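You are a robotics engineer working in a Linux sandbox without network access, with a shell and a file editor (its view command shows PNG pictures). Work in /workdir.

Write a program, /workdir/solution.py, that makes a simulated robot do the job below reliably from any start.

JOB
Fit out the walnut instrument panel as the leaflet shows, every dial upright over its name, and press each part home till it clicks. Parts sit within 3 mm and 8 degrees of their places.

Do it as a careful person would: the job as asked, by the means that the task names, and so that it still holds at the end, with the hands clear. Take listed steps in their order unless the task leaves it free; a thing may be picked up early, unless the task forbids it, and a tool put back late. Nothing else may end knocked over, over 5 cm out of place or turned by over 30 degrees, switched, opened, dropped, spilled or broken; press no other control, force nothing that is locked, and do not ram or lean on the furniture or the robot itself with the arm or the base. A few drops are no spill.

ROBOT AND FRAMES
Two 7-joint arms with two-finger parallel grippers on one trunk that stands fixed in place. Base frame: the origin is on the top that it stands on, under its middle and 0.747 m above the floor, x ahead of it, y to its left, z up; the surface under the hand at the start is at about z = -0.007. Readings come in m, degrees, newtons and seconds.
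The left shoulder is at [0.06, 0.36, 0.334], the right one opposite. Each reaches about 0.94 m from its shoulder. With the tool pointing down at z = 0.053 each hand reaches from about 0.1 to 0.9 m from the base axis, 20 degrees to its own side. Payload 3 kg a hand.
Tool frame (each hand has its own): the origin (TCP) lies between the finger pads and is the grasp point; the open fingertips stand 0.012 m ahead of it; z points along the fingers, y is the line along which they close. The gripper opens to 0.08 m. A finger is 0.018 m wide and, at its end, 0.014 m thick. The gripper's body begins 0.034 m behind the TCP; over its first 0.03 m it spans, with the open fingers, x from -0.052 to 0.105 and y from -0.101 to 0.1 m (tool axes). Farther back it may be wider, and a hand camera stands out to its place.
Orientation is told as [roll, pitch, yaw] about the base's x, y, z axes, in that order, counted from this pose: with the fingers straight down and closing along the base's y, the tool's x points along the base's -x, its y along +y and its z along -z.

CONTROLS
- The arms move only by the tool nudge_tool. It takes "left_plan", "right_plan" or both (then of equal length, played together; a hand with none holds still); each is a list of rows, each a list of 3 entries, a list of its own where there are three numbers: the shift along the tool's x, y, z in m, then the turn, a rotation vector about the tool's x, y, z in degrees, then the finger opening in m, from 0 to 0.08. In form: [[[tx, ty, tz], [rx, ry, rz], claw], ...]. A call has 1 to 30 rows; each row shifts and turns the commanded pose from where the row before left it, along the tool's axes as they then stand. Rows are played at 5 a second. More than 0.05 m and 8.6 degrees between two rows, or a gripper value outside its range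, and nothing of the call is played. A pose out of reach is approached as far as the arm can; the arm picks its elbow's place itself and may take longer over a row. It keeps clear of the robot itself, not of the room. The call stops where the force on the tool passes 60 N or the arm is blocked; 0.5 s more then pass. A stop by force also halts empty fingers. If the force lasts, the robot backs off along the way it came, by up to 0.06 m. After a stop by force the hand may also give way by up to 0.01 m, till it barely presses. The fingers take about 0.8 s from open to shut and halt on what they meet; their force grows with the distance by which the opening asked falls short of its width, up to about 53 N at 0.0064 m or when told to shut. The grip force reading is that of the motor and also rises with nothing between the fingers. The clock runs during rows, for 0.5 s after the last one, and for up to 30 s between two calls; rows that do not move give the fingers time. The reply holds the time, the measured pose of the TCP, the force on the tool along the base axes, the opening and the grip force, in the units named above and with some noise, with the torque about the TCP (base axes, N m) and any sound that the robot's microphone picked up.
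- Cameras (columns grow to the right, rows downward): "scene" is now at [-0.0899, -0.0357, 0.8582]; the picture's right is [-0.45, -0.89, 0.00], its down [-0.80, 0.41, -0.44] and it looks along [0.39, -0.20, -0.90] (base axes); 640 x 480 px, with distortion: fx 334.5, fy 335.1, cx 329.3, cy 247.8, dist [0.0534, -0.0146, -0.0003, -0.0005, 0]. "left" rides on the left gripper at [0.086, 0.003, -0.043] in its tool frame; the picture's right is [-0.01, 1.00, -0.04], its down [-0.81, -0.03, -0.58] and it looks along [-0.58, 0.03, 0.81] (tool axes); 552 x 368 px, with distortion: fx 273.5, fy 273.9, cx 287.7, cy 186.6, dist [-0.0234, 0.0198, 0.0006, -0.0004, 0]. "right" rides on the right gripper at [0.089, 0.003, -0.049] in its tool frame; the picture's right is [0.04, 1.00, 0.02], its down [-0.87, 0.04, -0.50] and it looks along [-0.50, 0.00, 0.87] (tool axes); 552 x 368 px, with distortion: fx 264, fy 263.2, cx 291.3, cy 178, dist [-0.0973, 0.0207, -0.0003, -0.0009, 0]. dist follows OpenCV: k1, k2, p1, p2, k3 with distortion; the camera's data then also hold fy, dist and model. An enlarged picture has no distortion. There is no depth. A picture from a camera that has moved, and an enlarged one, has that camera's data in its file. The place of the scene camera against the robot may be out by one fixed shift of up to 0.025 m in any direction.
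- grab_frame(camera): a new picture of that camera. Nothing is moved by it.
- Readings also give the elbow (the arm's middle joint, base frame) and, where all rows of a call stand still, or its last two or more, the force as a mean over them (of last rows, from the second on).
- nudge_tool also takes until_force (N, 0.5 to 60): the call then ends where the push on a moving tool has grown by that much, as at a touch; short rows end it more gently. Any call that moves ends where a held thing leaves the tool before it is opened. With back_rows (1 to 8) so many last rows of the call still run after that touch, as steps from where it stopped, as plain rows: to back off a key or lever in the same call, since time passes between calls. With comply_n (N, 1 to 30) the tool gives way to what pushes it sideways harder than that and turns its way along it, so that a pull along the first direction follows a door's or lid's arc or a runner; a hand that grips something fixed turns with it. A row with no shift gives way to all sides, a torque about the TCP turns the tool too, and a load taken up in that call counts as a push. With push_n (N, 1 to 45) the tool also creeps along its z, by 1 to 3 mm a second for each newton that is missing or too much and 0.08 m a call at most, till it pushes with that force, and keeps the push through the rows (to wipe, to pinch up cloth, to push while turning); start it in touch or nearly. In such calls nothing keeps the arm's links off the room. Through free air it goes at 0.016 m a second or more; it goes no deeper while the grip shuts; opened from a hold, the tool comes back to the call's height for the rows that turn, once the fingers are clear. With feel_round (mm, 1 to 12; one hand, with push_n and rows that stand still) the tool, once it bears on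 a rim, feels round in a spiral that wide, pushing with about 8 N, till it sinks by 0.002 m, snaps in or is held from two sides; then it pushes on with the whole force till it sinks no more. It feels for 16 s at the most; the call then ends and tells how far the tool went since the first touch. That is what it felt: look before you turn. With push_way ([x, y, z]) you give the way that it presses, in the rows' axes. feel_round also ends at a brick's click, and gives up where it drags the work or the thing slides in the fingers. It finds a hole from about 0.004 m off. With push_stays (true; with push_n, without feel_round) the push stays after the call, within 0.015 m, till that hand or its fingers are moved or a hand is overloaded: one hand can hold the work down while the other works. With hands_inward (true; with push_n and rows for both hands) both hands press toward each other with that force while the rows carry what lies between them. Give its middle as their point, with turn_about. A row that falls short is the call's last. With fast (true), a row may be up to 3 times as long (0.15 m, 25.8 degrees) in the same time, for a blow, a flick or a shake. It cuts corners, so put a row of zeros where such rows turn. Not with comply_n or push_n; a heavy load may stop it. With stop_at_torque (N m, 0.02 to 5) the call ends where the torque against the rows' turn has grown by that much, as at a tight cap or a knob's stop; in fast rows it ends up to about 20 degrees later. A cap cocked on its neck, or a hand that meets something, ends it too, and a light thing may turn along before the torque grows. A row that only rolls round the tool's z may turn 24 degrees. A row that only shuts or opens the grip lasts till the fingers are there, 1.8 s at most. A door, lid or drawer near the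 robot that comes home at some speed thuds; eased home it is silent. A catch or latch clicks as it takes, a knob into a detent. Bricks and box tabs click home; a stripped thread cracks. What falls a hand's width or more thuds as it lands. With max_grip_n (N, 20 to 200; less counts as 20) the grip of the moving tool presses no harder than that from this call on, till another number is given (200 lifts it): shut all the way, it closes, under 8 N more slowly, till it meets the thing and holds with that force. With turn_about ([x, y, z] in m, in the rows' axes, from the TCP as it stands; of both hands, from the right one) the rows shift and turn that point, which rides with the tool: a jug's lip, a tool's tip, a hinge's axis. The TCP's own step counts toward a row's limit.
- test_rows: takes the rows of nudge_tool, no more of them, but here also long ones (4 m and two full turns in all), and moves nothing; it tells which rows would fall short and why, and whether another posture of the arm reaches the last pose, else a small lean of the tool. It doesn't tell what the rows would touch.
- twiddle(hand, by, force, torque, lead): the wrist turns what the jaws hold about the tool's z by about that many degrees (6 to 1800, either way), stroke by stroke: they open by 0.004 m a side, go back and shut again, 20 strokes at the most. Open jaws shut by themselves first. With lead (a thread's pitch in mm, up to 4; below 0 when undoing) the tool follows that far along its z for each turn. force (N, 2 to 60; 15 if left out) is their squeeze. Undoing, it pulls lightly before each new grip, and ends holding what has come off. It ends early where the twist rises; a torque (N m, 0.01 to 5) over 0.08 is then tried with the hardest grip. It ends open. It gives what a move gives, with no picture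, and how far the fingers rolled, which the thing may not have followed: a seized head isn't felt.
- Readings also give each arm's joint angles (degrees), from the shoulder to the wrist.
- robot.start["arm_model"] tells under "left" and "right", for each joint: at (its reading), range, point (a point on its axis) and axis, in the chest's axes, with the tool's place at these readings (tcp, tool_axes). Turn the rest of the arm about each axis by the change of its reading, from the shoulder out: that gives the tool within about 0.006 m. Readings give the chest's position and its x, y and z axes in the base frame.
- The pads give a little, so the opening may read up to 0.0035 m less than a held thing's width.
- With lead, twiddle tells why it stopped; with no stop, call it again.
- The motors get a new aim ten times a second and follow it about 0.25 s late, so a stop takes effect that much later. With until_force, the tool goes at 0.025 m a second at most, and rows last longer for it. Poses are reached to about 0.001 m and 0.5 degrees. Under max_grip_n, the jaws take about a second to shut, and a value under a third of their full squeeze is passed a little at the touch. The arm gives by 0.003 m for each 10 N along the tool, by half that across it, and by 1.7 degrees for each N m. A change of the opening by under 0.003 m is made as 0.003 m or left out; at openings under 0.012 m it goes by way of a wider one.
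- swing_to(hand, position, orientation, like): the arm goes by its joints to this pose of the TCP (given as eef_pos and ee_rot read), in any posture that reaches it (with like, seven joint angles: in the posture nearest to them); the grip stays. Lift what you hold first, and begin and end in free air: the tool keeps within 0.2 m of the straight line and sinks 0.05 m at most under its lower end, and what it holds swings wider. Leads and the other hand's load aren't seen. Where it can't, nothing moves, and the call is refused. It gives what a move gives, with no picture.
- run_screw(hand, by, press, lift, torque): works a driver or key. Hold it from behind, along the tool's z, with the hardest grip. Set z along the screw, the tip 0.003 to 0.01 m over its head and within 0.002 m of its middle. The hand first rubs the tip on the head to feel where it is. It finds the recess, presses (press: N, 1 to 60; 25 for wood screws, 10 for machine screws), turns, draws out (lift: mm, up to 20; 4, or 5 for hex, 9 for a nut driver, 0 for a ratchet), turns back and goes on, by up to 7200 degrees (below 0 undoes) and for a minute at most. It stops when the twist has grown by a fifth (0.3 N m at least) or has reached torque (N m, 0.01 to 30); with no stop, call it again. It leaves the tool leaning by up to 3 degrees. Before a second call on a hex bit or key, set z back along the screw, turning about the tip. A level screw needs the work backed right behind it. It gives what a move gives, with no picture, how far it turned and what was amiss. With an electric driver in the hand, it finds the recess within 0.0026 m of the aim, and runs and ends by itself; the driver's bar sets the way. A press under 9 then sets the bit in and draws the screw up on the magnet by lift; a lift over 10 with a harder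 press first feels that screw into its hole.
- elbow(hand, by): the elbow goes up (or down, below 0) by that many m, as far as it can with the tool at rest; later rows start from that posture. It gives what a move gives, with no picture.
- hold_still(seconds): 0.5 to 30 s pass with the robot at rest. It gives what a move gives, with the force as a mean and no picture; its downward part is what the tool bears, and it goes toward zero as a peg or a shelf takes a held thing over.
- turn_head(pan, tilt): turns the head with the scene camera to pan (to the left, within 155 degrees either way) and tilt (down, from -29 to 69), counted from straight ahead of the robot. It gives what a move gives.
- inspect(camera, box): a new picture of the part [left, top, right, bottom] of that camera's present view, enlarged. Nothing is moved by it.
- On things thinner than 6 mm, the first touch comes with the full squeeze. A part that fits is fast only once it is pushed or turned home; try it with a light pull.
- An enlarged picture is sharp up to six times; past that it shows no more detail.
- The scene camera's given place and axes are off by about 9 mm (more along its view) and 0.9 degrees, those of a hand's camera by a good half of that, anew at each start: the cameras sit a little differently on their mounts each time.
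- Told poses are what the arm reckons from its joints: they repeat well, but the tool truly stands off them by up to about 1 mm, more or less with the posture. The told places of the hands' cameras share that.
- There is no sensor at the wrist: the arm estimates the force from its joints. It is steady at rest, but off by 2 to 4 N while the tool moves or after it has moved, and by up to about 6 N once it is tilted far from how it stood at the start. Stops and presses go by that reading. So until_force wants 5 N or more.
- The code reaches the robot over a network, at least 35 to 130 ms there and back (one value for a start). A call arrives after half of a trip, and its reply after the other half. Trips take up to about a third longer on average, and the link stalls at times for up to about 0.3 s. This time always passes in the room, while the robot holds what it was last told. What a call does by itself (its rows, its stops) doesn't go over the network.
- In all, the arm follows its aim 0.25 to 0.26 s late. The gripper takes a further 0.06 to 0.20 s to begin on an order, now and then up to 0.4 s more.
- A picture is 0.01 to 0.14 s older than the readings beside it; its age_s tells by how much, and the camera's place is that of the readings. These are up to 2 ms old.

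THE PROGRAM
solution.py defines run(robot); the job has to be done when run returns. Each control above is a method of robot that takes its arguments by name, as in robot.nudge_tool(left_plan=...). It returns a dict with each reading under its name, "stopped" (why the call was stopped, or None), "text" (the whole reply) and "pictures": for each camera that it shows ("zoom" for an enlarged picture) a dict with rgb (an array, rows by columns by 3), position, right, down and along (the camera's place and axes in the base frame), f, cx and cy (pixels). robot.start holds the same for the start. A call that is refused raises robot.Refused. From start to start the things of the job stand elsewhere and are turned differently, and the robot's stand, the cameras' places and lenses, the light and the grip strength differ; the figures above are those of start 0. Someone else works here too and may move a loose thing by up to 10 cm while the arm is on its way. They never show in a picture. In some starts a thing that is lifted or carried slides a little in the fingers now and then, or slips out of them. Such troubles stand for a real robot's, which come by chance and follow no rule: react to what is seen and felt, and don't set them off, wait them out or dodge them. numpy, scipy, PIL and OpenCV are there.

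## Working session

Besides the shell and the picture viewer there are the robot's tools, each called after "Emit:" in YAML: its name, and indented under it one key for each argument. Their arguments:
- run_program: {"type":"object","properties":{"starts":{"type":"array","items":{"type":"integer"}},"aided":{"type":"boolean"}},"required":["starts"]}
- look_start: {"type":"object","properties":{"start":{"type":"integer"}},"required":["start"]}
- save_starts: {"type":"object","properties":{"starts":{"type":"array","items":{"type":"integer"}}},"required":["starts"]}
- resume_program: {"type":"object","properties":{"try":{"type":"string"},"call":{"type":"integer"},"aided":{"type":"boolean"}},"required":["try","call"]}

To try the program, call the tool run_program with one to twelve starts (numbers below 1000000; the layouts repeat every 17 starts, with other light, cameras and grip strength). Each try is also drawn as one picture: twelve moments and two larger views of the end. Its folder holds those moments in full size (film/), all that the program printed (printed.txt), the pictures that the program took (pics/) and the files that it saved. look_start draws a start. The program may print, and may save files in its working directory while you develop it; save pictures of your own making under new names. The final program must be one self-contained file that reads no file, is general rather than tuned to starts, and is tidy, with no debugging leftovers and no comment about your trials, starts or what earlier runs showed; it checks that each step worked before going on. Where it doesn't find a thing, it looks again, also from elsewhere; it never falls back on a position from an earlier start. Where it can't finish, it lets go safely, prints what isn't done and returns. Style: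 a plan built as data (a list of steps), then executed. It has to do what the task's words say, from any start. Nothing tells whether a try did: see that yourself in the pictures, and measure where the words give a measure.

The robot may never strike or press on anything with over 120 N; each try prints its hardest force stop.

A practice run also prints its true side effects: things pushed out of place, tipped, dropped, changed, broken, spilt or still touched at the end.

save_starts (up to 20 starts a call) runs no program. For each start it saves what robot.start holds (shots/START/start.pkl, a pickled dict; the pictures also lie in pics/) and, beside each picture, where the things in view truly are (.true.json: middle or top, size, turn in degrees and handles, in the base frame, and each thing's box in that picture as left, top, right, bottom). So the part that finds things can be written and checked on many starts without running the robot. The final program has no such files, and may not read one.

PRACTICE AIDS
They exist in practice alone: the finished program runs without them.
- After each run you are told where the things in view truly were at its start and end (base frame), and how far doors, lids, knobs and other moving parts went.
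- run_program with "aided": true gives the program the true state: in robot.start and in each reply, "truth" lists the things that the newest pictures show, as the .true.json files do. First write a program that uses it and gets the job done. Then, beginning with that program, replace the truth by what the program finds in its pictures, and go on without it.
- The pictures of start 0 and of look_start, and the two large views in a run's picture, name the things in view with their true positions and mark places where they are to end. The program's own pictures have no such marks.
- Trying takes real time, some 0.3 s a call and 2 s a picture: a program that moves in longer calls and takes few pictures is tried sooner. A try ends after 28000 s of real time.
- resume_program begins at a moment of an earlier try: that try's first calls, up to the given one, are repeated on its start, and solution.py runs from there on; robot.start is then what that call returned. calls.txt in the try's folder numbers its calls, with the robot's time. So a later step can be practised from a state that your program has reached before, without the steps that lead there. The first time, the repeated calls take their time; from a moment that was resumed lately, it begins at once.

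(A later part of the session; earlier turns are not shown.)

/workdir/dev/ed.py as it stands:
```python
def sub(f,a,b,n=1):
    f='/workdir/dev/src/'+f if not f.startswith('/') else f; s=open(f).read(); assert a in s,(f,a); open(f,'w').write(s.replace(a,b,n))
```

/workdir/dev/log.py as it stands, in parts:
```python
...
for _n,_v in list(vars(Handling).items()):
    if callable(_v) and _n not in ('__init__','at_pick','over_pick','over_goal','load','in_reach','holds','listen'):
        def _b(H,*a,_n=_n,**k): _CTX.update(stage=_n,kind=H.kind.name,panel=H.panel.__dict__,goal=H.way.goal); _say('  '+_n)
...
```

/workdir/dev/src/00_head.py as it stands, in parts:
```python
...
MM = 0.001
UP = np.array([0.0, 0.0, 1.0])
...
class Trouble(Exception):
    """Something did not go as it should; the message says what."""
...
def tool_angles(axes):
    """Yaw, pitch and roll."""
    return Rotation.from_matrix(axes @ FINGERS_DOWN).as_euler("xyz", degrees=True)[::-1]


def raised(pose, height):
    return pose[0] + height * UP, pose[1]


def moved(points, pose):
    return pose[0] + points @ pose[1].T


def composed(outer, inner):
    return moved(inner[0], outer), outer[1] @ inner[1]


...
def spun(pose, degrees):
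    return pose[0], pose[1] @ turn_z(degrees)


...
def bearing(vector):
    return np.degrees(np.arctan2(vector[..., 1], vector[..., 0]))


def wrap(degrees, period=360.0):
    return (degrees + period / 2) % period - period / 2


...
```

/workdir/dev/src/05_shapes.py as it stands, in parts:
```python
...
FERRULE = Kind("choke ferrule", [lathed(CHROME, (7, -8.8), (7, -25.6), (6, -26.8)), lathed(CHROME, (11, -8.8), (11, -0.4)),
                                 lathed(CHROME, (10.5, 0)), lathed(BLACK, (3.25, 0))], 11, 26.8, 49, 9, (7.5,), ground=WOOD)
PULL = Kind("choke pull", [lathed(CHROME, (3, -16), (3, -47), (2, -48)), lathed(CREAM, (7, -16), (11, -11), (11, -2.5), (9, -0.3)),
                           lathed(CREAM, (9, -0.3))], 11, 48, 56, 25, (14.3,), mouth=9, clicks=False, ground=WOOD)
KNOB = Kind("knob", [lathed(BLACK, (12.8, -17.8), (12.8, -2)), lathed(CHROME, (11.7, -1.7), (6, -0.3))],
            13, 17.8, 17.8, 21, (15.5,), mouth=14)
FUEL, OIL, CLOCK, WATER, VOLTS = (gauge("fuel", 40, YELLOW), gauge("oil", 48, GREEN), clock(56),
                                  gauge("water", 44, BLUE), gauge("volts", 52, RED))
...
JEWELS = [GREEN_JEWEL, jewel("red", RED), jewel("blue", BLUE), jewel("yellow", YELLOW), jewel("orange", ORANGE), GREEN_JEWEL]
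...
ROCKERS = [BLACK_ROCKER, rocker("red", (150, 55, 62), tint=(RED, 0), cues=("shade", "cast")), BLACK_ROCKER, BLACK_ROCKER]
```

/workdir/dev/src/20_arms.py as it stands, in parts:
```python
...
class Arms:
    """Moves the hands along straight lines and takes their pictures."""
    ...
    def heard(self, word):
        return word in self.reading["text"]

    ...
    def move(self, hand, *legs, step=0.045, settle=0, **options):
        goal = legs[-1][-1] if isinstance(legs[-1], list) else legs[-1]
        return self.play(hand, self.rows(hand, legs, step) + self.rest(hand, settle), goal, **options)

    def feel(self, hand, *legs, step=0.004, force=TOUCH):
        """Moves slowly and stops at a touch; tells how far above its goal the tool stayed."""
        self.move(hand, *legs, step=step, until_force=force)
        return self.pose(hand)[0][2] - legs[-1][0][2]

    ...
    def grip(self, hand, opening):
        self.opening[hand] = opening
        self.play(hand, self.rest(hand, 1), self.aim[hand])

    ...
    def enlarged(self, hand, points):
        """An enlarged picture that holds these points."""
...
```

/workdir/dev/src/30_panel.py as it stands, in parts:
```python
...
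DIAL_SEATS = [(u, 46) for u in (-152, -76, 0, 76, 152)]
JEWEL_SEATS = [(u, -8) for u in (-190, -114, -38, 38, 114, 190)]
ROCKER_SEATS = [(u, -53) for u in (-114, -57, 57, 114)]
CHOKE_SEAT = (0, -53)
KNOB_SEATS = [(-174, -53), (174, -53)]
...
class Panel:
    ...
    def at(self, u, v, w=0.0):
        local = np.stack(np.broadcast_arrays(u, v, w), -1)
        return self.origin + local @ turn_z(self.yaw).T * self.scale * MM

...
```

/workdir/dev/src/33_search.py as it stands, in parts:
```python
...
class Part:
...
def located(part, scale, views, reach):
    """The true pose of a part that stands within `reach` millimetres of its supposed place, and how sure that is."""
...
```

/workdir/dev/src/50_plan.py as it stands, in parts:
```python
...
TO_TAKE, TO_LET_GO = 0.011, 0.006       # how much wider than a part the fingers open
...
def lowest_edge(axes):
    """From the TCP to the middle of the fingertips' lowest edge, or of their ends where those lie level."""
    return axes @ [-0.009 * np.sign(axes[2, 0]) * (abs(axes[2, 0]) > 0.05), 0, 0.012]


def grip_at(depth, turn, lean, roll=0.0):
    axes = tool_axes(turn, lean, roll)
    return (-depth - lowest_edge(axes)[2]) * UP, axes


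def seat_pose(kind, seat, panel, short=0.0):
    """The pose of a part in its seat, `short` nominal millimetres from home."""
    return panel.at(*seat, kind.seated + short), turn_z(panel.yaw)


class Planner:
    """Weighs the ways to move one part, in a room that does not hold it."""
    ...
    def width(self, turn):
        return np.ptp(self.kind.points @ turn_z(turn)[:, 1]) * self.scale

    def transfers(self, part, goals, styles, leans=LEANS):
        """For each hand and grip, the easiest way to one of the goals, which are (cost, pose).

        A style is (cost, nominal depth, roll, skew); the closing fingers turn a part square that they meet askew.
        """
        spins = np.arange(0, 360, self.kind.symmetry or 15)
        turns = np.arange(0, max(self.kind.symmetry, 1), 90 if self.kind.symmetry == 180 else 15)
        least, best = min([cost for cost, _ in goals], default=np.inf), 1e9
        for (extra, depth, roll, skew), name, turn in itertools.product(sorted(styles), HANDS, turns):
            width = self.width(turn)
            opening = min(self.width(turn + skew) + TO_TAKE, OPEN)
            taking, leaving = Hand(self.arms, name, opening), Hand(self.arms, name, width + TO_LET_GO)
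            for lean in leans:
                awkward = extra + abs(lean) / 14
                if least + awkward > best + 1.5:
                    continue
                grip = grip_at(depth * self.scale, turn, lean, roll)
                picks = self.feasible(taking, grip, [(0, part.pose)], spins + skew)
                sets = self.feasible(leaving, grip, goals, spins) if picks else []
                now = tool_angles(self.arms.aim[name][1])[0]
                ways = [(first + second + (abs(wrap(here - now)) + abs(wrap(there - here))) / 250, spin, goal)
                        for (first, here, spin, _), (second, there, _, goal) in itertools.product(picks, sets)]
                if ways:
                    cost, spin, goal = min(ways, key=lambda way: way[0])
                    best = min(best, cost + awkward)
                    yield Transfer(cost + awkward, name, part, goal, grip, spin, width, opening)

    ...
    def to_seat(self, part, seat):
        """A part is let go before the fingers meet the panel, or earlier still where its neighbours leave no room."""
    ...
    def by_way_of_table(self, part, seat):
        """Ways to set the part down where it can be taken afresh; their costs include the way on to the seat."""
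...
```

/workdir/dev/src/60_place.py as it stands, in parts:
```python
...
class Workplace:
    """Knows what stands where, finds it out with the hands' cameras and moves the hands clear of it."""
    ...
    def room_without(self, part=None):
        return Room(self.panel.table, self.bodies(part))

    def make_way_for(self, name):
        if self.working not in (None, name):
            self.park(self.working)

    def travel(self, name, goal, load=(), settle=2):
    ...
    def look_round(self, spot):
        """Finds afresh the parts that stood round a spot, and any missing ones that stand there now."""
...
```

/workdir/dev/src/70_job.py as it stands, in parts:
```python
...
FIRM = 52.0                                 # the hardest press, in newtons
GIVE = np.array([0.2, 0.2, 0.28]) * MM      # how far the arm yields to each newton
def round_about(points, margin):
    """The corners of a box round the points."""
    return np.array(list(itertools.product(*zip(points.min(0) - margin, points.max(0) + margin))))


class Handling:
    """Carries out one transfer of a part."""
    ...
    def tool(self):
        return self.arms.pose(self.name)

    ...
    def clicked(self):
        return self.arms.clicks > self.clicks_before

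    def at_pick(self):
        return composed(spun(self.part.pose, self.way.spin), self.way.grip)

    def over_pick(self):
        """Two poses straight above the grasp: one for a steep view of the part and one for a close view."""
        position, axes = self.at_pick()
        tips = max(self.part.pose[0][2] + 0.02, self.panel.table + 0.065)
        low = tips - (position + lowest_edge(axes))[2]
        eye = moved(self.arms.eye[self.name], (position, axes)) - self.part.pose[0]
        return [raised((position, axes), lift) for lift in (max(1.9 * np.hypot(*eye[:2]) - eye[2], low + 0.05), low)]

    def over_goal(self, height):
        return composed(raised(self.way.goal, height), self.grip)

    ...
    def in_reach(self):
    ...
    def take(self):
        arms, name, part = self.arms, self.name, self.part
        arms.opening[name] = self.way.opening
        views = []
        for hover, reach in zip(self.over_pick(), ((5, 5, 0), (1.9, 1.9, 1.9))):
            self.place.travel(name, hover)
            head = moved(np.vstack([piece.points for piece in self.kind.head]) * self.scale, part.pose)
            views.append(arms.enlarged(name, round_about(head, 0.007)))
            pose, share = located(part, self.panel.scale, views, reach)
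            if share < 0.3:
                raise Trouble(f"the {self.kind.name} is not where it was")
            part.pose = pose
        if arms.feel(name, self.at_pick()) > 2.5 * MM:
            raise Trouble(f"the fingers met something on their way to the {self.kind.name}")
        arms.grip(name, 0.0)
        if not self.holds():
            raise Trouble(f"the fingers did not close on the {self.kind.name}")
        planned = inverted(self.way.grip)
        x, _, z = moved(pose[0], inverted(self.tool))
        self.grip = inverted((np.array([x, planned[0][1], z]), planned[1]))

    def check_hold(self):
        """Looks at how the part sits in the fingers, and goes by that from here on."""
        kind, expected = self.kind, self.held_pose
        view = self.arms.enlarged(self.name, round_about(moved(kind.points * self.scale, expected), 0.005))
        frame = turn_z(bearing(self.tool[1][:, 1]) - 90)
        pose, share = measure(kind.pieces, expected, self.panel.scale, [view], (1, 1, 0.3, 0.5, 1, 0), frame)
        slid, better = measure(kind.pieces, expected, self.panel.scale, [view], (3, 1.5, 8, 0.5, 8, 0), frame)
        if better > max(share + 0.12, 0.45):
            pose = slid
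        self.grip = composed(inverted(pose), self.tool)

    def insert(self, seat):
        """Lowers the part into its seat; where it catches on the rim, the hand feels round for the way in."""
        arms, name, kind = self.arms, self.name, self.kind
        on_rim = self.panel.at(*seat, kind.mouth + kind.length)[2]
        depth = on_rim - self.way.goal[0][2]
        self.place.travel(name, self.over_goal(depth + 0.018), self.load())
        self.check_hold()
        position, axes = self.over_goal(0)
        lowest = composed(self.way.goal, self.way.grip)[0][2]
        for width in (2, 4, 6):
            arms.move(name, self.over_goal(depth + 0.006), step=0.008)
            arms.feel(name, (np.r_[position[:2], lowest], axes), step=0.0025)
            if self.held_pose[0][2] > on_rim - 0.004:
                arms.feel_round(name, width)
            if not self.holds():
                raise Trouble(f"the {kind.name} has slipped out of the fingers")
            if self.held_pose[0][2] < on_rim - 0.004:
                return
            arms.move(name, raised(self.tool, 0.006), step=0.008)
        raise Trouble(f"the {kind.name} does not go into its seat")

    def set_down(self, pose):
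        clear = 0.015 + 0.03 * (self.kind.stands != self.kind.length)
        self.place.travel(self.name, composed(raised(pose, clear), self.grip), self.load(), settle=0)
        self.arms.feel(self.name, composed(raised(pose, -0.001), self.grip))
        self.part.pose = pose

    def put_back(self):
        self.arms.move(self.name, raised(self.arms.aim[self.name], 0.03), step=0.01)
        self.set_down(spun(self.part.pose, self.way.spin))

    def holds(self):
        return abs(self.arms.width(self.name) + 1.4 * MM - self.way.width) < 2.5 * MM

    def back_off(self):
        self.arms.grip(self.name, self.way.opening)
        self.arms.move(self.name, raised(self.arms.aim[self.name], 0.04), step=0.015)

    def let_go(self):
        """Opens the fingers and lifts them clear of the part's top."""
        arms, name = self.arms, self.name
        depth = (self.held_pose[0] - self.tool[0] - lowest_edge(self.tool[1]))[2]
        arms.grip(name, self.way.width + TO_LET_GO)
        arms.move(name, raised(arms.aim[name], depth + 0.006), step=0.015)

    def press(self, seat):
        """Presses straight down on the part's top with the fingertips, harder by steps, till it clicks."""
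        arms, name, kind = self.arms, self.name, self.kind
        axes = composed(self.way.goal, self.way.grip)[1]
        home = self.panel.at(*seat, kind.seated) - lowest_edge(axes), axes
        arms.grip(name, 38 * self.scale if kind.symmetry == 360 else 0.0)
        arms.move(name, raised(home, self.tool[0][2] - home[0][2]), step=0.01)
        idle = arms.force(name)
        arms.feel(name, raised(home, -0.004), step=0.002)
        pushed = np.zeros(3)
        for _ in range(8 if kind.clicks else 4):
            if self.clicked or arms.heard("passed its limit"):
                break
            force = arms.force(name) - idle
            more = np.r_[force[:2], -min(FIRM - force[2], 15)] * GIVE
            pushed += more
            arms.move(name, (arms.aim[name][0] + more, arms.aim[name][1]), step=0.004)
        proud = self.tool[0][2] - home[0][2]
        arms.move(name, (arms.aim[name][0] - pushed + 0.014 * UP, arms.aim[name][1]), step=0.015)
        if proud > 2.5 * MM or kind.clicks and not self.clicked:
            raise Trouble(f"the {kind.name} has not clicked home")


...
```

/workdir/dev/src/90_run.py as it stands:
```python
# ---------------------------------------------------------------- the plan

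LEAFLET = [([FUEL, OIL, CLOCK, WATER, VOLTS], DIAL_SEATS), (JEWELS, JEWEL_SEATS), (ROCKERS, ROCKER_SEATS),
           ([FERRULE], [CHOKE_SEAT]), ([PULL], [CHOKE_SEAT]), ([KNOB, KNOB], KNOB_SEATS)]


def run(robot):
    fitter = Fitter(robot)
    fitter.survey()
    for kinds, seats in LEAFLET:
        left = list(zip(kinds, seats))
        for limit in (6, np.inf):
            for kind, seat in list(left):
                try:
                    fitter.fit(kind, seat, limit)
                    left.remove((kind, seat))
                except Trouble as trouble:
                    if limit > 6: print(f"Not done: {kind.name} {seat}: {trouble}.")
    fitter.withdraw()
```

```bash
cd /workdir && cat > /tmp/e.py <<'E'
exec(open('dev/ed.py').read())
s=open('dev/src/70_job.py').read()
a=s.index('    def put_back('); b=s.index('    def holds(')
s=s[:a]+'''    def put_back(self):
        """Sets the part down where it was taken, or else straight below."""
        arms, name = self.arms, self.name
        try:
            self.set_down(spun(self.part.pose, self.way.spin))
        except Trouble:
            arms.feel(name, raised(self.tool, self.panel.table - self.tool[0][2]))

'''+s[b:]
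a=s.index('    def press(')
s=s[:a]+'''    def set_upright(self, seat):
        """Looks at a dial that lies loose in its seat, and turns it by its bezel if it is askew."""
        arms, name, kind = self.arms, self.name, self.kind
        resting = seat_pose(kind, seat, self.panel, 1.5)
        self.grip = grip_at(9 * self.scale, *tool_angles(self.way.grip[1]))
        for _ in range(4):
            self.place.travel(name, self.steep_over(composed(resting, self.grip), resting[0]))
            pose, agreement = located(Part(kind, resting), self.panel.scale, [self.look_at(kind.head, resting)], (1, 1, 8))
            askew = np.clip(wrap(bearing(pose[1][:, 0]) - self.panel.yaw), -16, 16)
            if agreement < 0.45 or abs(askew) < 4:
                return
            arms.opening[name] = 2 * kind.radius * self.scale + TO_TAKE
            self.place.travel(name, raised(composed(spun(resting, askew / 2), self.grip), 0.025))
            arms.feel(name, composed(spun(resting, askew / 2), self.grip))
            arms.grip(name, 0.0)
            arms.feel(name, composed(spun(resting, -askew / 2), self.grip), force=20)
            self.let_go()

    def press(self, seat, limit):
        """Presses straight down on the part with the fingertips, harder by steps; tells whether it is home."""
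        arms, name, kind = self.arms, self.name, self.kind
        axes = composed(self.way.goal, self.way.grip)[1]
        home = self.panel.at(*seat, kind.seated) - lowest_edge(axes), axes
        arms.grip(name, 38 * self.scale if kind.symmetry == 360 else 0.0)
        arms.move(name, raised(home, min(self.tool[0][2] - home[0][2], 0.025)), step=0.02)
        idle = arms.force(name)
        arms.feel(name, raised(home, -0.004), step=0.002)
        pushed = np.zeros(3)
        for _ in range(8 if kind.clicks else 4):
            if self.clicked or arms.heard("passed its limit"):
                break
            force = arms.force(name) - idle
            more = np.r_[force[:2], -min(limit - force[2], 15)] * GIVE
            pushed += more
            arms.move(name, (arms.aim[name][0] + more, arms.aim[name][1]), step=0.004)
        proud = self.tool[0][2] - home[0][2]
        arms.move(name, (arms.aim[name][0] - pushed + 0.014 * UP, arms.aim[name][1]), step=0.015)
        return proud < 2.5 * MM and (self.clicked or not kind.clicks)


class Fitter:
    """The steps of the job."""

    def __init__(self, robot):
        self.arms = Arms(robot)
        self.place = Workplace(self.arms)
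        self.effort = np.inf        # the highest cost of a way that is worth trying for now
        self.failed = []            # ways that did not work

    def survey(self):
        self.place.survey()

    def choose(self, kind, seat, may_stop):
        """The easiest transfer that the arm can really make, and whether it ends in the seat."""
        def weight(option):
            cost, way, _ = option
            alike = [1 + 2 * np.allclose(other.grip[1], way.grip[1], atol=0.2) for other in self.failed
                     if other.hand == way.hand and other.part.kind is kind]
            return cost + 0.5 * (way.hand != place.working) + sum(alike)

        place = self.place
        planners = {part: Planner(self.arms, place.room_without(part), place.panel, kind)
                    for part in place.loose if part.kind is kind}
        ways = [(way.cost, way, True) for part, planner in planners.items() for way in planner.to_seat(part, seat)]
        if may_stop and kind.stands == kind.length and min(map(weight, ways), default=np.inf) > 5:
            ways += [(way.cost + 2, way, False) for part, planner in planners.items() for way in planner.by_way_of_table(part, seat)]
        for cost, way, direct in sorted(ways, key=weight)[:25]:
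            handling = Handling(place, way)
            if cost < self.effort and handling.in_reach():
                return handling, direct
        raise Trouble(f"no hand can bring the {kind.name} to its seat")

    def transfer(self, handling, seat):
        """Takes a part to its seat, or without one to the goal of the way; tells whether that worked."""
        place, part = self.place, handling.part
        try:
            handling.take()
        except Trouble:
            handling.back_off()
            place.look_round(part.pose[0])
            return False
        place.room = place.room_without(part)
        try:
            if seat is None:
                handling.set_down(handling.way.goal)
            else:
                handling.insert(seat)
                place.loose.remove(part)
                place.fitted[part.kind, seat] = Part(part.kind, seat_pose(part.kind, seat, place.panel))
            return True
        except Trouble:
            if handling.holds():
                self.failed.append(handling.way)
                handling.put_back()
            return False
        finally:
            dropped = not handling.holds()
            handling.let_go()
            place.room = place.room_without()
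            if dropped and part in place.loose:
                place.loose.remove(part)
                place.look_round(handling.tool[0])

    def fit(self, kind, seat):
        stops = 0
        for _ in range(7):
            handling, direct = self.choose(kind, seat, stops < 3)
            if self.transfer(handling, seat if direct else None):
                if direct:
                    break
                stops += 1
        else:
            raise Trouble(f"the {kind.name} could not be brought into its seat")
        if kind.symmetry == 360 and not handling.clicked:
            handling.set_upright(seat)
        if not (handling.press(seat, FIRM) or handling.press(seat, FIRM + 6)):
            print(f"The {kind.name} was pressed firmly but has not clicked.")

    def withdraw(self):
        self.place.make_way_for(None)


'''
a=s.index('    def over_pick('); b=s.index('    def over_goal(')
s=s[:a]+'''    def steep_over(self, pose, point):
        """The pose raised till the camera looks steeply down on the point."""
        eye = moved(self.arms.eye[self.name], pose) - point
        return raised(pose, max(1.9 * np.hypot(*eye[:2]) - eye[2], 0.085))

    def over_pick(self):
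        """Two poses straight above the grasp: one for a steep view of the part and one for a close view."""
        grasp, top = self.at_pick(), self.part.pose[0]
        tips = (grasp[0] + lowest_edge(grasp[1]))[2]
        return self.steep_over(grasp, top), raised(grasp, max(top[2] + 0.02, self.panel.table + 0.05) - tips)

    def look_at(self, pieces, pose):
        points = moved(np.vstack([piece.points for piece in pieces]) * self.scale, pose)
        return self.arms.enlarged(self.name, round_about(points, 0.007))

'''+s[b:]
open('dev/src/70_job.py','w').write(s)
sub('70_job.py','''            head = moved(np.vstack([piece.points for piece in self.kind.head]) * self.scale, part.pose)
            views.append(arms.enlarged(name, round_about(head, 0.007)))
''','''            views.append(self.look_at(self.kind.head, part.pose))
''')
sub('70_job.py','self.arms.enlarged(self.name, round_about(moved(kind.points * self.scale, expected), 0.005))','self.look_at(kind.pieces, expected)')
sub('70_job.py','arms.grip(name, self.way.width + TO_LET_GO)','arms.grip(name, max(self.way.width, arms.width(name) + MM) + TO_LET_GO)')
sub('50_plan.py','awkward = extra + abs(lean) / 14','awkward = extra + max(lean / 14, -lean / 10)')
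open('dev/src/90_run.py','w').write('''# ---------------------------------------------------------------- the plan

LEAFLET = [([FUEL, OIL, CLOCK, WATER, VOLTS], DIAL_SEATS), (JEWELS, JEWEL_SEATS), (ROCKERS, ROCKER_SEATS),
           ([FERRULE], [CHOKE_SEAT]), ([PULL], [CHOKE_SEAT]), ([KNOB, KNOB], KNOB_SEATS)]
EFFORTS = (6, np.inf, np.inf)


@dataclass
class Step:
    stage: int          # the steps of one stage may be taken in any order
    title: str
    action: callable
    arguments: tuple = ()
    done: bool = False


def make_plan():
    plan = [Step(0, "find the panel and the parts", Fitter.survey)]
    for stage, (kinds, seats) in enumerate(LEAFLET, 1):
        plan += [Step(stage, f"fit the {kind.name} in seat {number} of its row", Fitter.fit, (kind, seat))
                 for number, (kind, seat) in enumerate(zip(kinds, seats), 1)]
    return plan


def execute(plan, fitter, refused):
    """Takes the stages in order. An awkward or failed step is put off till the rest of its stage is done."""
    for stage in sorted({step.stage for step in plan}):
        steps = [step for step in plan if step.stage == stage]
        for fitter.effort, step in itertools.product(EFFORTS, steps):
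            if not step.done:
                try:
                    step.action(fitter, *step.arguments)
                    step.done = True
                except (Trouble, refused) as trouble:
                    print(f"Put off: {step.title}: {trouble}.")
        if not all(step.done for step in steps):
            return


def run(robot):
    plan, fitter = make_plan(), Fitter(robot)
    execute(plan, fitter, robot.Refused)
    closing = [Step(0, "take the hands clear", Fitter.withdraw)]
    execute(closing, fitter, robot.Refused)
    for step in plan + closing:
        if not step.done:
            print(f"Not done: {step.title}.")
''')
sub('/workdir/dev/log.py',"'holds','listen')","'holds','look_at','steep_over')")
E
python3 /tmp/e.py
cat > dev/x12.py <<'E'

# dev: go on with later stages whatever happens
def execute(plan, fitter, refused, _old=execute):
    for stage in sorted({s.stage for s in plan}): _old([s for s in plan if s.stage==stage],fitter,refused)
E
dev/build.sh dev/log.py dev/x12.py
cat > dev/brief.py <<'E'
import sys,re,glob,subprocess
# only the unusual lines of dev/sum.py
out=subprocess.run(['python3','dev/sum.py']+sys.argv[1:],capture_output=True,text=True); print(out.stderr[-500:],end='')
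for blk in re.split(r'\n(?=\S)',out.stdout):
    low=[float(x) for x in re.findall(r' [ts](\.\d\d)',blk) if float(x)<.45]
    if blk.startswith('#') or '\n' in blk.strip() or low or 'dial' in blk or ('SNAP' not in blk and 'RELAY' not in blk and not blk.startswith(('pull','cal'))):
        print('\n'.join(re.sub(r"\{'push_n.*",'feel_round',l)[:170] for l in blk.strip().split('\n')))
E
```

```text
(no output)
```

Emit:
run_program:
  starts: [18,20,23,24,25,26]
  aided: true

```text
start 18: the program ran to its end; ended at 958 s after 542 calls; force stops 0; side effects: none; picture: runs/032_start18/film.png
truly, at the start (base frame, m): cream choke pull middle [0.162, 0.102, 0.024], turned 37.0 degrees; fuel gauge middle [0.331, 0.179, 0.013], turned -112.0 degrees; oil gauge middle [0.444, 0.11, 0.016], turned -106.0 degrees; dash clock middle [0.198, 0.222, 0.02], turned -90.0 degrees; water gauge middle [0.487, 0.214, 0.014], turned -79.0 degrees; volt gauge middle [0.318, 0.106, 0.018], turned -54.0 degrees; green warning jewel middle [0.267, -0.608, 0.017], turned 61.0 degrees; red warning jewel middle [0.239, -0.558, 0.017], turned 127.0 degrees; blue warning jewel middle [0.285, -0.525, 0.017], turned 131.0 degrees; yellow warning jewel middle [0.248, -0.516, 0.017], turned 172.0 degrees; orange warning jewel middle [0.276, -0.566, 0.017], turned -110.0 degrees; green warning jewel middle [0.23, -0.6, 0.017], turned -130.0 degrees; black dash rocker middle [0.392, -0.49, 0.009], turned -51.0 degrees; red dash rocker middle [0.415, -0.603, 0.009], turned -72.0 degrees; black dash rocker middle [0.466, -0.553, 0.009], turned -59.0 degrees; black dash rocker middle [0.463, -0.34, 0.009], turned -99.0 degrees
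truly, at the end (base frame, m): cream choke pull middle [0.268, -0.19, 0.061], turned -23.0 degrees; fuel gauge middle [0.353, -0.04, 0.051], turned -85.0 degrees; oil gauge middle [0.358, -0.112, 0.047], turned -87.0 degrees; dash clock middle [0.362, -0.185, 0.043], turned -87.0 degrees; water gauge middle [0.367, -0.257, 0.049], turned -88.0 degrees; volt gauge middle [0.372, -0.33, 0.045], turned -86.0 degrees; green warning jewel middle [0.3, -0.007, 0.057], turned 2.0 degrees; red warning jewel middle [0.304, -0.08, 0.057], turned 173.0 degrees; blue warning jewel middle [0.309, -0.152, 0.057], turned 130.0 degrees; yellow warning jewel middle [0.313, -0.224, 0.057], turned -173.0 degrees; orange warning jewel middle [0.318, -0.297, 0.057], turned -110.0 degrees; green warning jewel middle [0.323, -0.369, 0.057], turned -100.0 degrees; black dash rocker middle [0.272, -0.245, 0.057], turned -86.0 degrees; red dash rocker middle [0.265, -0.137, 0.057], turned -87.0 degrees; black dash rocker middle [0.261, -0.082, 0.057], turned -86.0 degrees; black dash rocker middle [0.275, -0.299, 0.057], turned -86.0 degrees
Put off: fit the black rocker in seat 4 of its row: no hand can bring the black rocker to its seat.
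Put off: fit the knob in seat 2 of its row: no hand can bring the knob to its seat.

start 20: the program ran to its end; ended at 1064 s after 562 calls; force stops 1, the hardest at 69 N; side effects: none; picture: runs/032_start20/film.png
truly, at the start (base frame, m): cream choke pull middle [0.263, 0.054, 0.027], turned -130.0 degrees; fuel gauge middle [0.496, 0.195, 0.016], turned -101.0 degrees; oil gauge middle [0.164, 0.075, 0.02], turned -117.0 degrees; dash clock middle [0.41, 0.148, 0.023], turned -99.0 degrees; water gauge middle [0.518, 0.04, 0.018], turned -85.0 degrees; volt gauge middle [0.341, 0.086, 0.022], turned -66.0 degrees; green warning jewel middle [0.231, -0.581, 0.021], turned 87.0 degrees; red warning jewel middle [0.261, -0.613, 0.021], turned -55.0 degrees; blue warning jewel middle [0.232, -0.639, 0.021], turned -34.0 degrees; yellow warning jewel middle [0.262, -0.671, 0.021], turned -131.0 degrees; orange warning jewel middle [0.291, -0.645, 0.021], turned -159.0 degrees; green warning jewel middle [0.202, -0.607, 0.021], turned -130.0 degrees; black dash rocker middle [0.541, -0.487, 0.012], turned -113.0 degrees; red dash rocker middle [0.361, -0.567, 0.012], turned 97.0 degrees; black dash rocker middle [0.36, -0.611, 0.012], turned -83.0 degrees; black dash rocker middle [0.417, -0.636, 0.012], turned 77.0 degrees
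truly, at the end (base frame, m): cream choke pull middle [0.241, -0.241, 0.066], turned -130.0 degrees; fuel gauge middle [0.33, -0.088, 0.055], turned -88.0 degrees; oil gauge middle [0.334, -0.162, 0.051], turned -86.0 degrees; dash clock middle [0.338, -0.236, 0.047], turned -87.0 degrees; water gauge middle [0.341, -0.31, 0.053], turned -88.0 degrees; volt gauge middle [0.345, -0.384, 0.049], turned -88.0 degrees; green warning jewel middle [0.294, -0.424, 0.062], turned 116.0 degrees; red warning jewel middle [0.279, -0.128, 0.062], turned -54.0 degrees; blue warning jewel middle [0.283, -0.202, 0.062], turned 19.0 degrees; yellow warning jewel middle [0.287, -0.276, 0.062], turned -162.0 degrees; orange warning jewel middle [0.291, -0.35, 0.062], turned 170.0 degrees; green warning jewel middle [0.276, -0.054, 0.062], turned -146.0 degrees; black dash rocker middle [0.247, -0.352, 0.061], turned 93.0 degrees; red dash rocker middle [0.238, -0.185, 0.061], turned 93.0 degrees; black dash rocker middle [0.236, -0.13, 0.061], turned -87.0 degrees; black dash rocker middle [0.244, -0.297, 0.061], turned -87.0 degrees
Put off: fit the black rocker in seat 4 of its row: no hand can bring the black rocker to its seat.
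Put off: fit the knob in seat 2 of its row: no hand can bring the knob to its seat.

start 23: the program ran to its end; ended at 874 s after 492 calls; force stops 0; side effects: none; picture: runs/032_start23/film.png
truly, at the start (base frame, m): cream choke pull middle [0.479, 0.482, 0.026], turned 138.0 degrees; fuel gauge middle [0.618, 0.467, 0.014], turned -59.0 degrees; oil gauge middle [0.313, 0.591, 0.018], turned -131.0 degrees; dash clock middle [0.194, 0.488, 0.022], turned -82.0 degrees; water gauge middle [0.215, 0.581, 0.016], turned -109.0 degrees; volt gauge middle [0.408, 0.47, 0.02], turned -57.0 degrees; green warning jewel middle [0.189, -0.101, 0.019], turned -135.0 degrees; red warning jewel middle [0.167, -0.139, 0.019], turned -131.0 degrees; blue warning jewel middle [0.222, -0.12, 0.019], turned -167.0 degrees; yellow warning jewel middle [0.179, -0.196, 0.019], turned -109.0 degrees; orange warning jewel middle [0.2, -0.158, 0.019], turned -106.0 degrees; green warning jewel middle [0.145, -0.177, 0.019], turned -120.0 degrees; black dash rocker middle [0.317, -0.134, 0.011], turned -84.0 degrees; red dash rocker middle [0.376, -0.169, 0.011], turned -97.0 degrees; black dash rocker middle [0.402, -0.228, 0.011], turned -77.0 degrees; black dash rocker middle [0.49, -0.141, 0.011], turned -131.0 degrees
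truly, at the end (base frame, m): cream choke pull middle [0.259, 0.182, 0.064], turned 138.0 degrees; fuel gauge middle [0.361, 0.326, 0.053], turned -92.0 degrees; oil gauge middle [0.358, 0.252, 0.049], turned -92.0 degrees; dash clock middle [0.356, 0.178, 0.045], turned -91.0 degrees; water gauge middle [0.353, 0.104, 0.051], turned -92.0 degrees; volt gauge middle [0.35, 0.03, 0.047], turned -92.0 degrees; green warning jewel middle [0.296, -0.005, 0.06], turned -136.0 degrees; red warning jewel middle [0.307, 0.291, 0.06], turned -142.0 degrees; blue warning jewel middle [0.304, 0.217, 0.06], turned -122.0 degrees; yellow warning jewel middle [0.302, 0.143, 0.06], turned -124.0 degrees; orange warning jewel middle [0.299, 0.069, 0.06], turned -77.0 degrees; green warning jewel middle [0.31, 0.365, 0.06], turned -138.0 degrees; black dash rocker middle [0.257, 0.126, 0.059], turned -92.0 degrees; red dash rocker middle [0.261, 0.237, 0.059], turned -92.0 degrees; black dash rocker middle [0.263, 0.293, 0.059], turned 88.0 degrees; black dash rocker middle [0.255, 0.071, 0.059], turned -92.0 degrees

start 24: the program ran to its end; ended at 916 s after 516 calls; force stops 1, the hardest at 60 N; side effects: none; picture: runs/032_start24/film.png
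truly, at the start (base frame, m): cream choke pull middle [0.278, 0.401, 0.025], turned -165.0 degrees; fuel gauge middle [0.362, 0.419, 0.013], turned -58.0 degrees; oil gauge middle [0.582, 0.354, 0.017], turned -120.0 degrees; dash clock middle [0.196, 0.316, 0.021], turned -86.0 degrees; water gauge middle [0.477, 0.316, 0.015], turned -97.0 degrees; volt gauge middle [0.376, 0.289, 0.019], turned -49.0 degrees; green warning jewel middle [0.344, -0.298, 0.018], turned -80.0 degrees; red warning jewel middle [0.343, -0.343, 0.018], turned -93.0 degrees; blue warning jewel middle [0.342, -0.389, 0.018], turned 0.0 degrees; yellow warning jewel middle [0.383, -0.344, 0.018], turned -180.0 degrees; orange warning jewel middle [0.382, -0.39, 0.018], turned -39.0 degrees; green warning jewel middle [0.384, -0.299, 0.018], turned -115.0 degrees; black dash rocker middle [0.464, -0.428, 0.01], turned 91.0 degrees; red dash rocker middle [0.44, -0.264, 0.01], turned 100.0 degrees; black dash rocker middle [0.458, -0.343, 0.01], turned -48.0 degrees; black dash rocker middle [0.506, -0.24, 0.01], turned -78.0 degrees
truly, at the end (base frame, m): cream choke pull middle [0.277, 0.006, 0.065], turned 179.0 degrees; fuel gauge middle [0.364, 0.167, 0.054], turned -85.0 degrees; oil gauge middle [0.37, 0.09, 0.05], turned -86.0 degrees; dash clock middle [0.377, 0.014, 0.046], turned -87.0 degrees; water gauge middle [0.383, -0.063, 0.052], turned -85.0 degrees; volt gauge middle [0.389, -0.14, 0.048], turned -86.0 degrees; green warning jewel middle [0.337, -0.182, 0.061], turned -80.0 degrees; red warning jewel middle [0.313, 0.124, 0.061], turned -108.0 degrees; blue warning jewel middle [0.319, 0.048, 0.061], turned 45.0 degrees; yellow warning jewel middle [0.325, -0.029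, 0.061], turned 120.0 degrees; orange warning jewel middle [0.331, -0.106, 0.061], turned -8.0 degrees; green warning jewel middle [0.307, 0.201, 0.061], turned -115.0 degrees; black dash rocker middle [0.267, 0.121, 0.06], turned 95.0 degrees; red dash rocker middle [0.272, 0.063, 0.06], turned 95.0 degrees; black dash rocker middle [0.281, -0.052, 0.06], turned -85.0 degrees; black dash rocker middle [0.286, -0.109, 0.06], turned -86.0 degrees
Put off: fit the clock in seat 3 of its row: no hand can bring the clock to its seat.

start 25: the program ran to its end; ended at 936 s after 529 calls; force stops 0; side effects: none; picture: runs/032_start25/film.png
truly, at the start (base frame, m): cream choke pull middle [0.493, 0.042, 0.025], turned 137.0 degrees; fuel gauge middle [0.415, 0.106, 0.012], turned -97.0 degrees; oil gauge middle [0.481, 0.258, 0.017], turned -100.0 degrees; water gauge middle [0.18, 0.122, 0.014], turned -62.0 degrees; green warning jewel middle [0.265, -0.501, 0.018], turned 44.0 degrees; red warning jewel middle [0.267, -0.549, 0.018], turned -14.0 degrees; blue warning jewel middle [0.313, -0.596, 0.018], turned 30.0 degrees; yellow warning jewel middle [0.31, -0.547, 0.018], turned 171.0 degrees; orange warning jewel middle [0.308, -0.499, 0.018], turned 116.0 degrees; green warning jewel middle [0.27, -0.598, 0.018], turned -152.0 degrees; black dash rocker middle [0.45, -0.456, 0.008], turned -76.0 degrees; red dash rocker middle [0.452, -0.571, 0.008], turned -98.0 degrees; black dash rocker middle [0.436, -0.518, 0.008], turned -113.0 degrees; black dash rocker middle [0.561, -0.469, 0.008], turned -141.0 degrees; chrome choke ferrule middle [0.536, 0.045, 0.029], turned 135.0 degrees; fluted dash knob middle [0.586, -0.515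, 0.0], turned -81.0 degrees
truly, at the end (base frame, m): cream choke pull middle [0.273, -0.186, 0.067], turned 137.0 degrees; fuel gauge middle [0.377, -0.021, 0.055], turned -89.0 degrees; oil gauge middle [0.378, -0.103, 0.051], turned -89.0 degrees; dash clock middle [0.38, -0.185, 0.047], turned -89.0 degrees; water gauge middle [0.381, -0.267, 0.053], turned -90.0 degrees; volt gauge middle [0.382, -0.349, 0.049], turned -89.0 degrees; green warning jewel middle [0.325, -0.39, 0.063], turned 105.0 degrees; red warning jewel middle [0.319, -0.063, 0.063], turned 59.0 degrees; blue warning jewel middle [0.321, -0.145, 0.063], turned 15.0 degrees; yellow warning jewel middle [0.322, -0.227, 0.063], turned -114.0 degrees; orange warning jewel middle [0.323, -0.309, 0.063], turned -156.0 degrees; green warning jewel middle [0.318, 0.019, 0.063], turned -138.0 degrees; black dash rocker middle [0.274, -0.248, 0.062], turned -90.0 degrees; red dash rocker middle [0.272, -0.125, 0.062], turned -89.0 degrees; black dash rocker middle [0.271, -0.063, 0.062], turned -89.0 degrees; black dash rocker middle [0.275, -0.309, 0.062], turned -89.0 degrees
Put off: fit the black rocker in seat 4 of its row: no hand can bring the black rocker to its seat.

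start 26: the program ran to its end; ended at 723 s after 428 calls; force stops 0; side effects: none; picture: runs/032_start26/film.png
truly, at the start (base frame, m): cream choke pull middle [0.647, 0.461, 0.031], turned 83.0 degrees; fuel gauge middle [0.537, 0.491, 0.019], turned -71.0 degrees; oil gauge middle [0.384, 0.56, 0.023], turned -124.0 degrees; dash clock middle [0.325, 0.486, 0.027], turned -74.0 degrees; water gauge middle [0.239, 0.542, 0.021], turned -82.0 degrees; volt gauge middle [0.46, 0.462, 0.025], turned -75.0 degrees; green warning jewel middle [0.266, -0.115, 0.024], turned 12.0 degrees; red warning jewel middle [0.279, -0.21, 0.024], turned -117.0 degrees; blue warning jewel middle [0.272, -0.162, 0.024], turned -163.0 degrees; yellow warning jewel middle [0.237, -0.215, 0.024], turned 0.0 degrees; orange warning jewel middle [0.23, -0.168, 0.024], turned 24.0 degrees; green warning jewel middle [0.224, -0.12, 0.024], turned -115.0 degrees; black dash rocker middle [0.398, -0.11, 0.015], turned -104.0 degrees; red dash rocker middle [0.397, -0.183, 0.015], turned -68.0 degrees; black dash rocker middle [0.373, -0.253, 0.015], turned -96.0 degrees; black dash rocker middle [0.464, -0.038, 0.015], turned -119.0 degrees
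truly, at the end (base frame, m): cream choke pull middle [0.647, 0.461, 0.031], turned 83.0 degrees; fuel gauge middle [0.4, 0.342, 0.061], turned -95.0 degrees; oil gauge middle [0.393, 0.262, 0.057], turned -95.0 degrees; dash clock middle [0.387, 0.181, 0.053], turned -96.0 degrees; water gauge middle [0.38, 0.1, 0.059], turned -95.0 degrees; volt gauge middle [0.373, 0.02, 0.055], turned -95.0 degrees; green warning jewel middle [0.312, -0.016, 0.069], turned -49.0 degrees; red warning jewel middle [0.34, 0.307, 0.069], turned -87.0 degrees; blue warning jewel middle [0.333, 0.226, 0.069], turned -163.0 degrees; yellow warning jewel middle [0.326, 0.146, 0.069], turned 29.0 degrees; orange warning jewel middle [0.319, 0.065, 0.069], turned 39.0 degrees; green warning jewel middle [0.347, 0.388, 0.069], turned -145.0 degrees; black dash rocker middle [0.276, 0.13, 0.068], turned -96.0 degrees; red dash rocker middle [0.287, 0.251, 0.068], turned -95.0 degrees; black dash rocker middle [0.292, 0.311, 0.068], turned -95.0 degrees; black dash rocker middle [0.271, 0.069, 0.068], turned -95.0 degrees
Put off: fit the choke ferrule in seat 1 of its row: no hand can bring the choke ferrule to its seat.
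Put off: fit the choke ferrule in seat 1 of its row: no hand can bring the choke ferrule to its seat.
Put off: fit the choke ferrule in seat 1 of its row: no hand can bring the choke ferrule to its seat.
Put off: fit the choke pull in seat 1 of its row: no hand can bring the choke pull to its seat.
Put off: fit the choke pull in seat 1 of its row: no hand can bring the choke pull to its seat.
Put off: fit the choke pull in seat 1 of its row: no hand can bring the choke pull to its seat.
Not done: fit the choke ferrule in seat 1 of its row.
Not done: fit the choke pull in seat 1 of its row.
```

```bash
cd /workdir && python3 dev/brief.py
```

```text
# runs/032_start18
oil -76 R c0.1 g-165/0 t.85 t.83
   *insert 192.6 r n18 [435.8 92.6 104.4] [90 -0 -0] e[78.2 204.3 -12.6] F[-0 -2 1] w0.0/37  stopped in row 6 (right hand): the held thing left the tool; the com
   !! the right hand did not get through (stopped in row 6 (right hand): the held thing left the tool) looked, missing []
green jewel -190 R c2.5 g0/0 t.83 t.65 c.63 c.75 !c17.6
   *check_hold 383.8 r n2 [300.2 -7.1 74.5] [3 0 0]  F[-2 -2 6] w15.4/50 feel_round
red jewel -114 R c2.9 g0/23 t.86 t.76 c.41 c.73 !c18.0
   *check_hold 422.8 r n2 [304.5 -79.8 78.6] [-11 23 0]  F[-1 -1 1] w15.2/50 feel_round
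black rocker 57 L c0.6 g90/8 t.79 [1.4 0 0][0 0 -0.1] t.75 c.46 c.47 SNAP@p(-1 6 15)
   !! no hand can bring the black rocker to its seat
knob -174 R c0.5 g0/0 t.58 t.62 c.47 c.51 SNAP@p(-3 -5 25)
   !! no hand can bring the knob to its seat
knob 174 R RELAY c4.9 g0/-8 t.52 t.68 [0 -0.7 1.6][0 0 0]
   *take 873.8 r n13 [606.5 -458.0 29.5] [94 -8 0] e[-0.2 0.5 19.5] F[0 -1 0] w35.0/0 {'until_force': 8.0} stopped in row 9 (right hand): the arm was blocked; 
   !! the fingers met something on their way to the knob looked, missing []
# runs/032_start20
water 76 L c5.0 g165/40 t.81 t.81
   *insert 281.4 l n69 [332.5 -298.3 129.9] [78 40 -0] e[-8.7 12.6 10.5] F[1 1 -5] w55.9/59   {'left hand out of reach, approached as far as the arm can': 'row 6
   !! the left hand did not get through (out of reach)
green jewel 190 R c2.4 g0/30 t.72 t.81 c.78 c.77 !c18.2
   *check_hold 576.3 r n2 [294.8 -423.7 82.0] [3 31 -0]  F[0 -0 1] w15.3/59 feel_round
black rocker 57 L c1.0 g90/0 t.78 t.73 c.65 c.66 !c10.9
   *check_hold 798.9 l n2 [242.7 -297.0 77.1] [-177 0 0]  F[0 -1 0] w21.3/58 feel_round
   !! no hand can bring the black rocker to its seat
black rocker 114 R c5.4 g90/40 t.79 [1.3 0.2 0][0 0 0.4] t.76 c.61 c.62 !c10.3
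   *check_hold 874.7 r n2 [247.9 -351.9 79.2] [3 40 -0]  F[-1 -2 1] w22.3/59 feel_round
pull 0 L c0.3 g0/0 t.70 t.72 c.78 c.80 !c31.4
   *check_hold 944.5 l n2 [240.9 -242.5 88.2] [-102 -0 0]  F[-0 -1 1] w19.7/59 feel_round
knob -174 R c0.9 g0/0 t.52 t.44 c.12 c.66 [-0.1 0.1 1.8][0 -2.1 0] SNAP@p(0 -0 1)
   !! no hand can bring the knob to its seat
knob 174 R RELAY c4.2 g0/0 t.43 t.42
knob 174 R c4.2 g0/45 t.37 [2.9 -1.2 0][0 0 0] t.35 c.19 c.57 [-2.4 -0.2 -2.1][0 0.5 0] SNAP@p(-4 3 38)
# runs/032_start23
fuel -152 L c3.0 g-60/-15 t.76 [-0.3 -1.3 0][0 0 0] t.80
   *take 150.0 l n12 [619.0 468.5 54.4] [-119 -15 0] e[0.3 2.0 27.4] F[-1 0 1] w68.0/0 {'until_force': 8.0} stopped in row 6 (left hand): the arm was blocked; 
   !! the fingers met something on their way to the fuel gauge looked, missing []
green jewel 190 L c0.3 g0/0 t.90 t.69 c.58 c.73 !c18.2
   *check_hold 535.4 l n2 [297.6 -5.2 77.8] [-2 1 0]  F[-2 -1 0] w15.5/67 feel_round
red rocker -57 R c0.5 g90/0 t.88 t.86 c.80 c.78 !c10.2
   *check_hold 621.6 r n2 [261.1 236.6 74.3] [178 0 0]  F[1 -1 1] w21.3/67 feel_round
black rocker 114 R c0.6 g90/0 t.76 t.76 c.68 c.66 !c9.7
   *check_hold 722.0 r n2 [254.6 70.8 74.7] [178 -0 0]  F[-2 -3 10] w21.3/67 feel_round
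# runs/032_start24
oil -76 L c0.8 g0/0 t.83 t.84 c.70 c.70 s.85 SNAP@p(-5 5 22)
   !! no hand can bring the clock to its seat
red jewel -114 L c3.4 g0/0 t.79 [-0.6 -1.3 0][0 0 0] t.73 c.77 c.73 !c18.7
   *check_hold 459.2 l n2 [311.8 124.4 77.4] [-160 0 0]  F[-1 -1 0] w16.3/38 feel_round
orange jewel 114 R c1.8 g0/16 t.82 t.75 c.83 c.83 !c18.8
   *check_hold 561.3 r n2 [332.0 -105.6 80.5] [-11 16 -0]  F[2 1 -0] w16.5/38 feel_round
black rocker 57 R c0.3 g90/0 t.76 t.73 c.29 c.47
   *check_hold 727.7 r n8 [281.1 -51.5 86.3] [4 0 -0] e[-0.1 0.3 9.4] F[1 1 -1] w22.4/38 {'until_force': 8.0} stopped in row 6 (right hand): the force on the tool pa
   *check_hold 734.2 r n2 [282.0 -52.2 76.2] [6 0 -0]  F[2 0 -0] w22.2/38 feel_round
# runs/032_start25
oil -76 L c0.1 g15/0 t.83 t.80
   *insert 189.1 l n24 [437.5 105.0 129.6] [-83 0 0] e[59.2 208.3 4.3] F[1 0 -2] w12.9/0  stopped in row 12 (left hand): the held thing left the tool; the comman
   !! the left hand did not get through (stopped in row 12 (left hand): the held thing left the tool) looked, missing []
black rocker -114 R c1.7 g90/0 t.77 t.69 c.33 c.65 [0.2 -0.2 -1.4][0 0.1 0] !c12.9
   *check_hold 547.4 r n2 [272.4 -64.0 78.3] [1 -0 0]  F[-1 -1 0] w23.8/39 feel_round
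black rocker 57 L c0.0 g90/0 t.83 t.43
   !! the fingers did not close on the black rocker looked, missing []
black rocker 57 L c0.0 g90/0 t.83 t.76 c.59 c.75 !c11.9
   *check_hold 681.8 l n2 [273.4 -248.5 78.7] [1 0 0]  F[0 2 1] w24.2/40 feel_round
   !! no hand can bring the black rocker to its seat
black rocker 114 L c1.1 g90/0 t.79 t.69 c.60 c.74 !c11.9
   *check_hold 775.2 l n2 [275.4 -308.9 78.8] [-179 -0 0]  F[-3 1 -0] w23.8/39 feel_round
# runs/032_start26
green jewel -190 L c2.8 g0/16 t.81 t.59 c.56 c.58 !c20.1
   *check_hold 332.9 l n2 [346.4 388.6 89.1] [-5 16 -0]  F[0 -2 1] w17.4/20 feel_round
red jewel -114 L c2.0 g0/16 t.80 t.83 c.58 c.62 !c19.1
   *check_hold 367.1 l n2 [340.5 307.9 88.9] [-5 16 -0]  F[1 0 1] w17.4/20 feel_round
orange jewel 114 L c0.4 g0/0 t.78 t.71 c.57 c.59 !c21.4
   *check_hold 459.8 l n2 [319.1 66.0 88.4] [-35 0 0]  F[-2 1 3] w17.4/20 feel_round
black rocker 114 R RELAY c3.2 g90/0 t.41 t.48
black rocker 114 R c0.3 g90/0 t.78 t.68 c.41 c.48 SNAP@p(1 0 3)
   !! no hand can bring the choke ferrule to its seat
   !! no hand can bring the choke ferrule to its seat
   !! no hand can bring the choke ferrule to its seat
   !! no hand can bring the choke pull to its seat
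   !! no hand can bring the choke pull to its seat
   !! no hand can bring the choke pull to its seat
```

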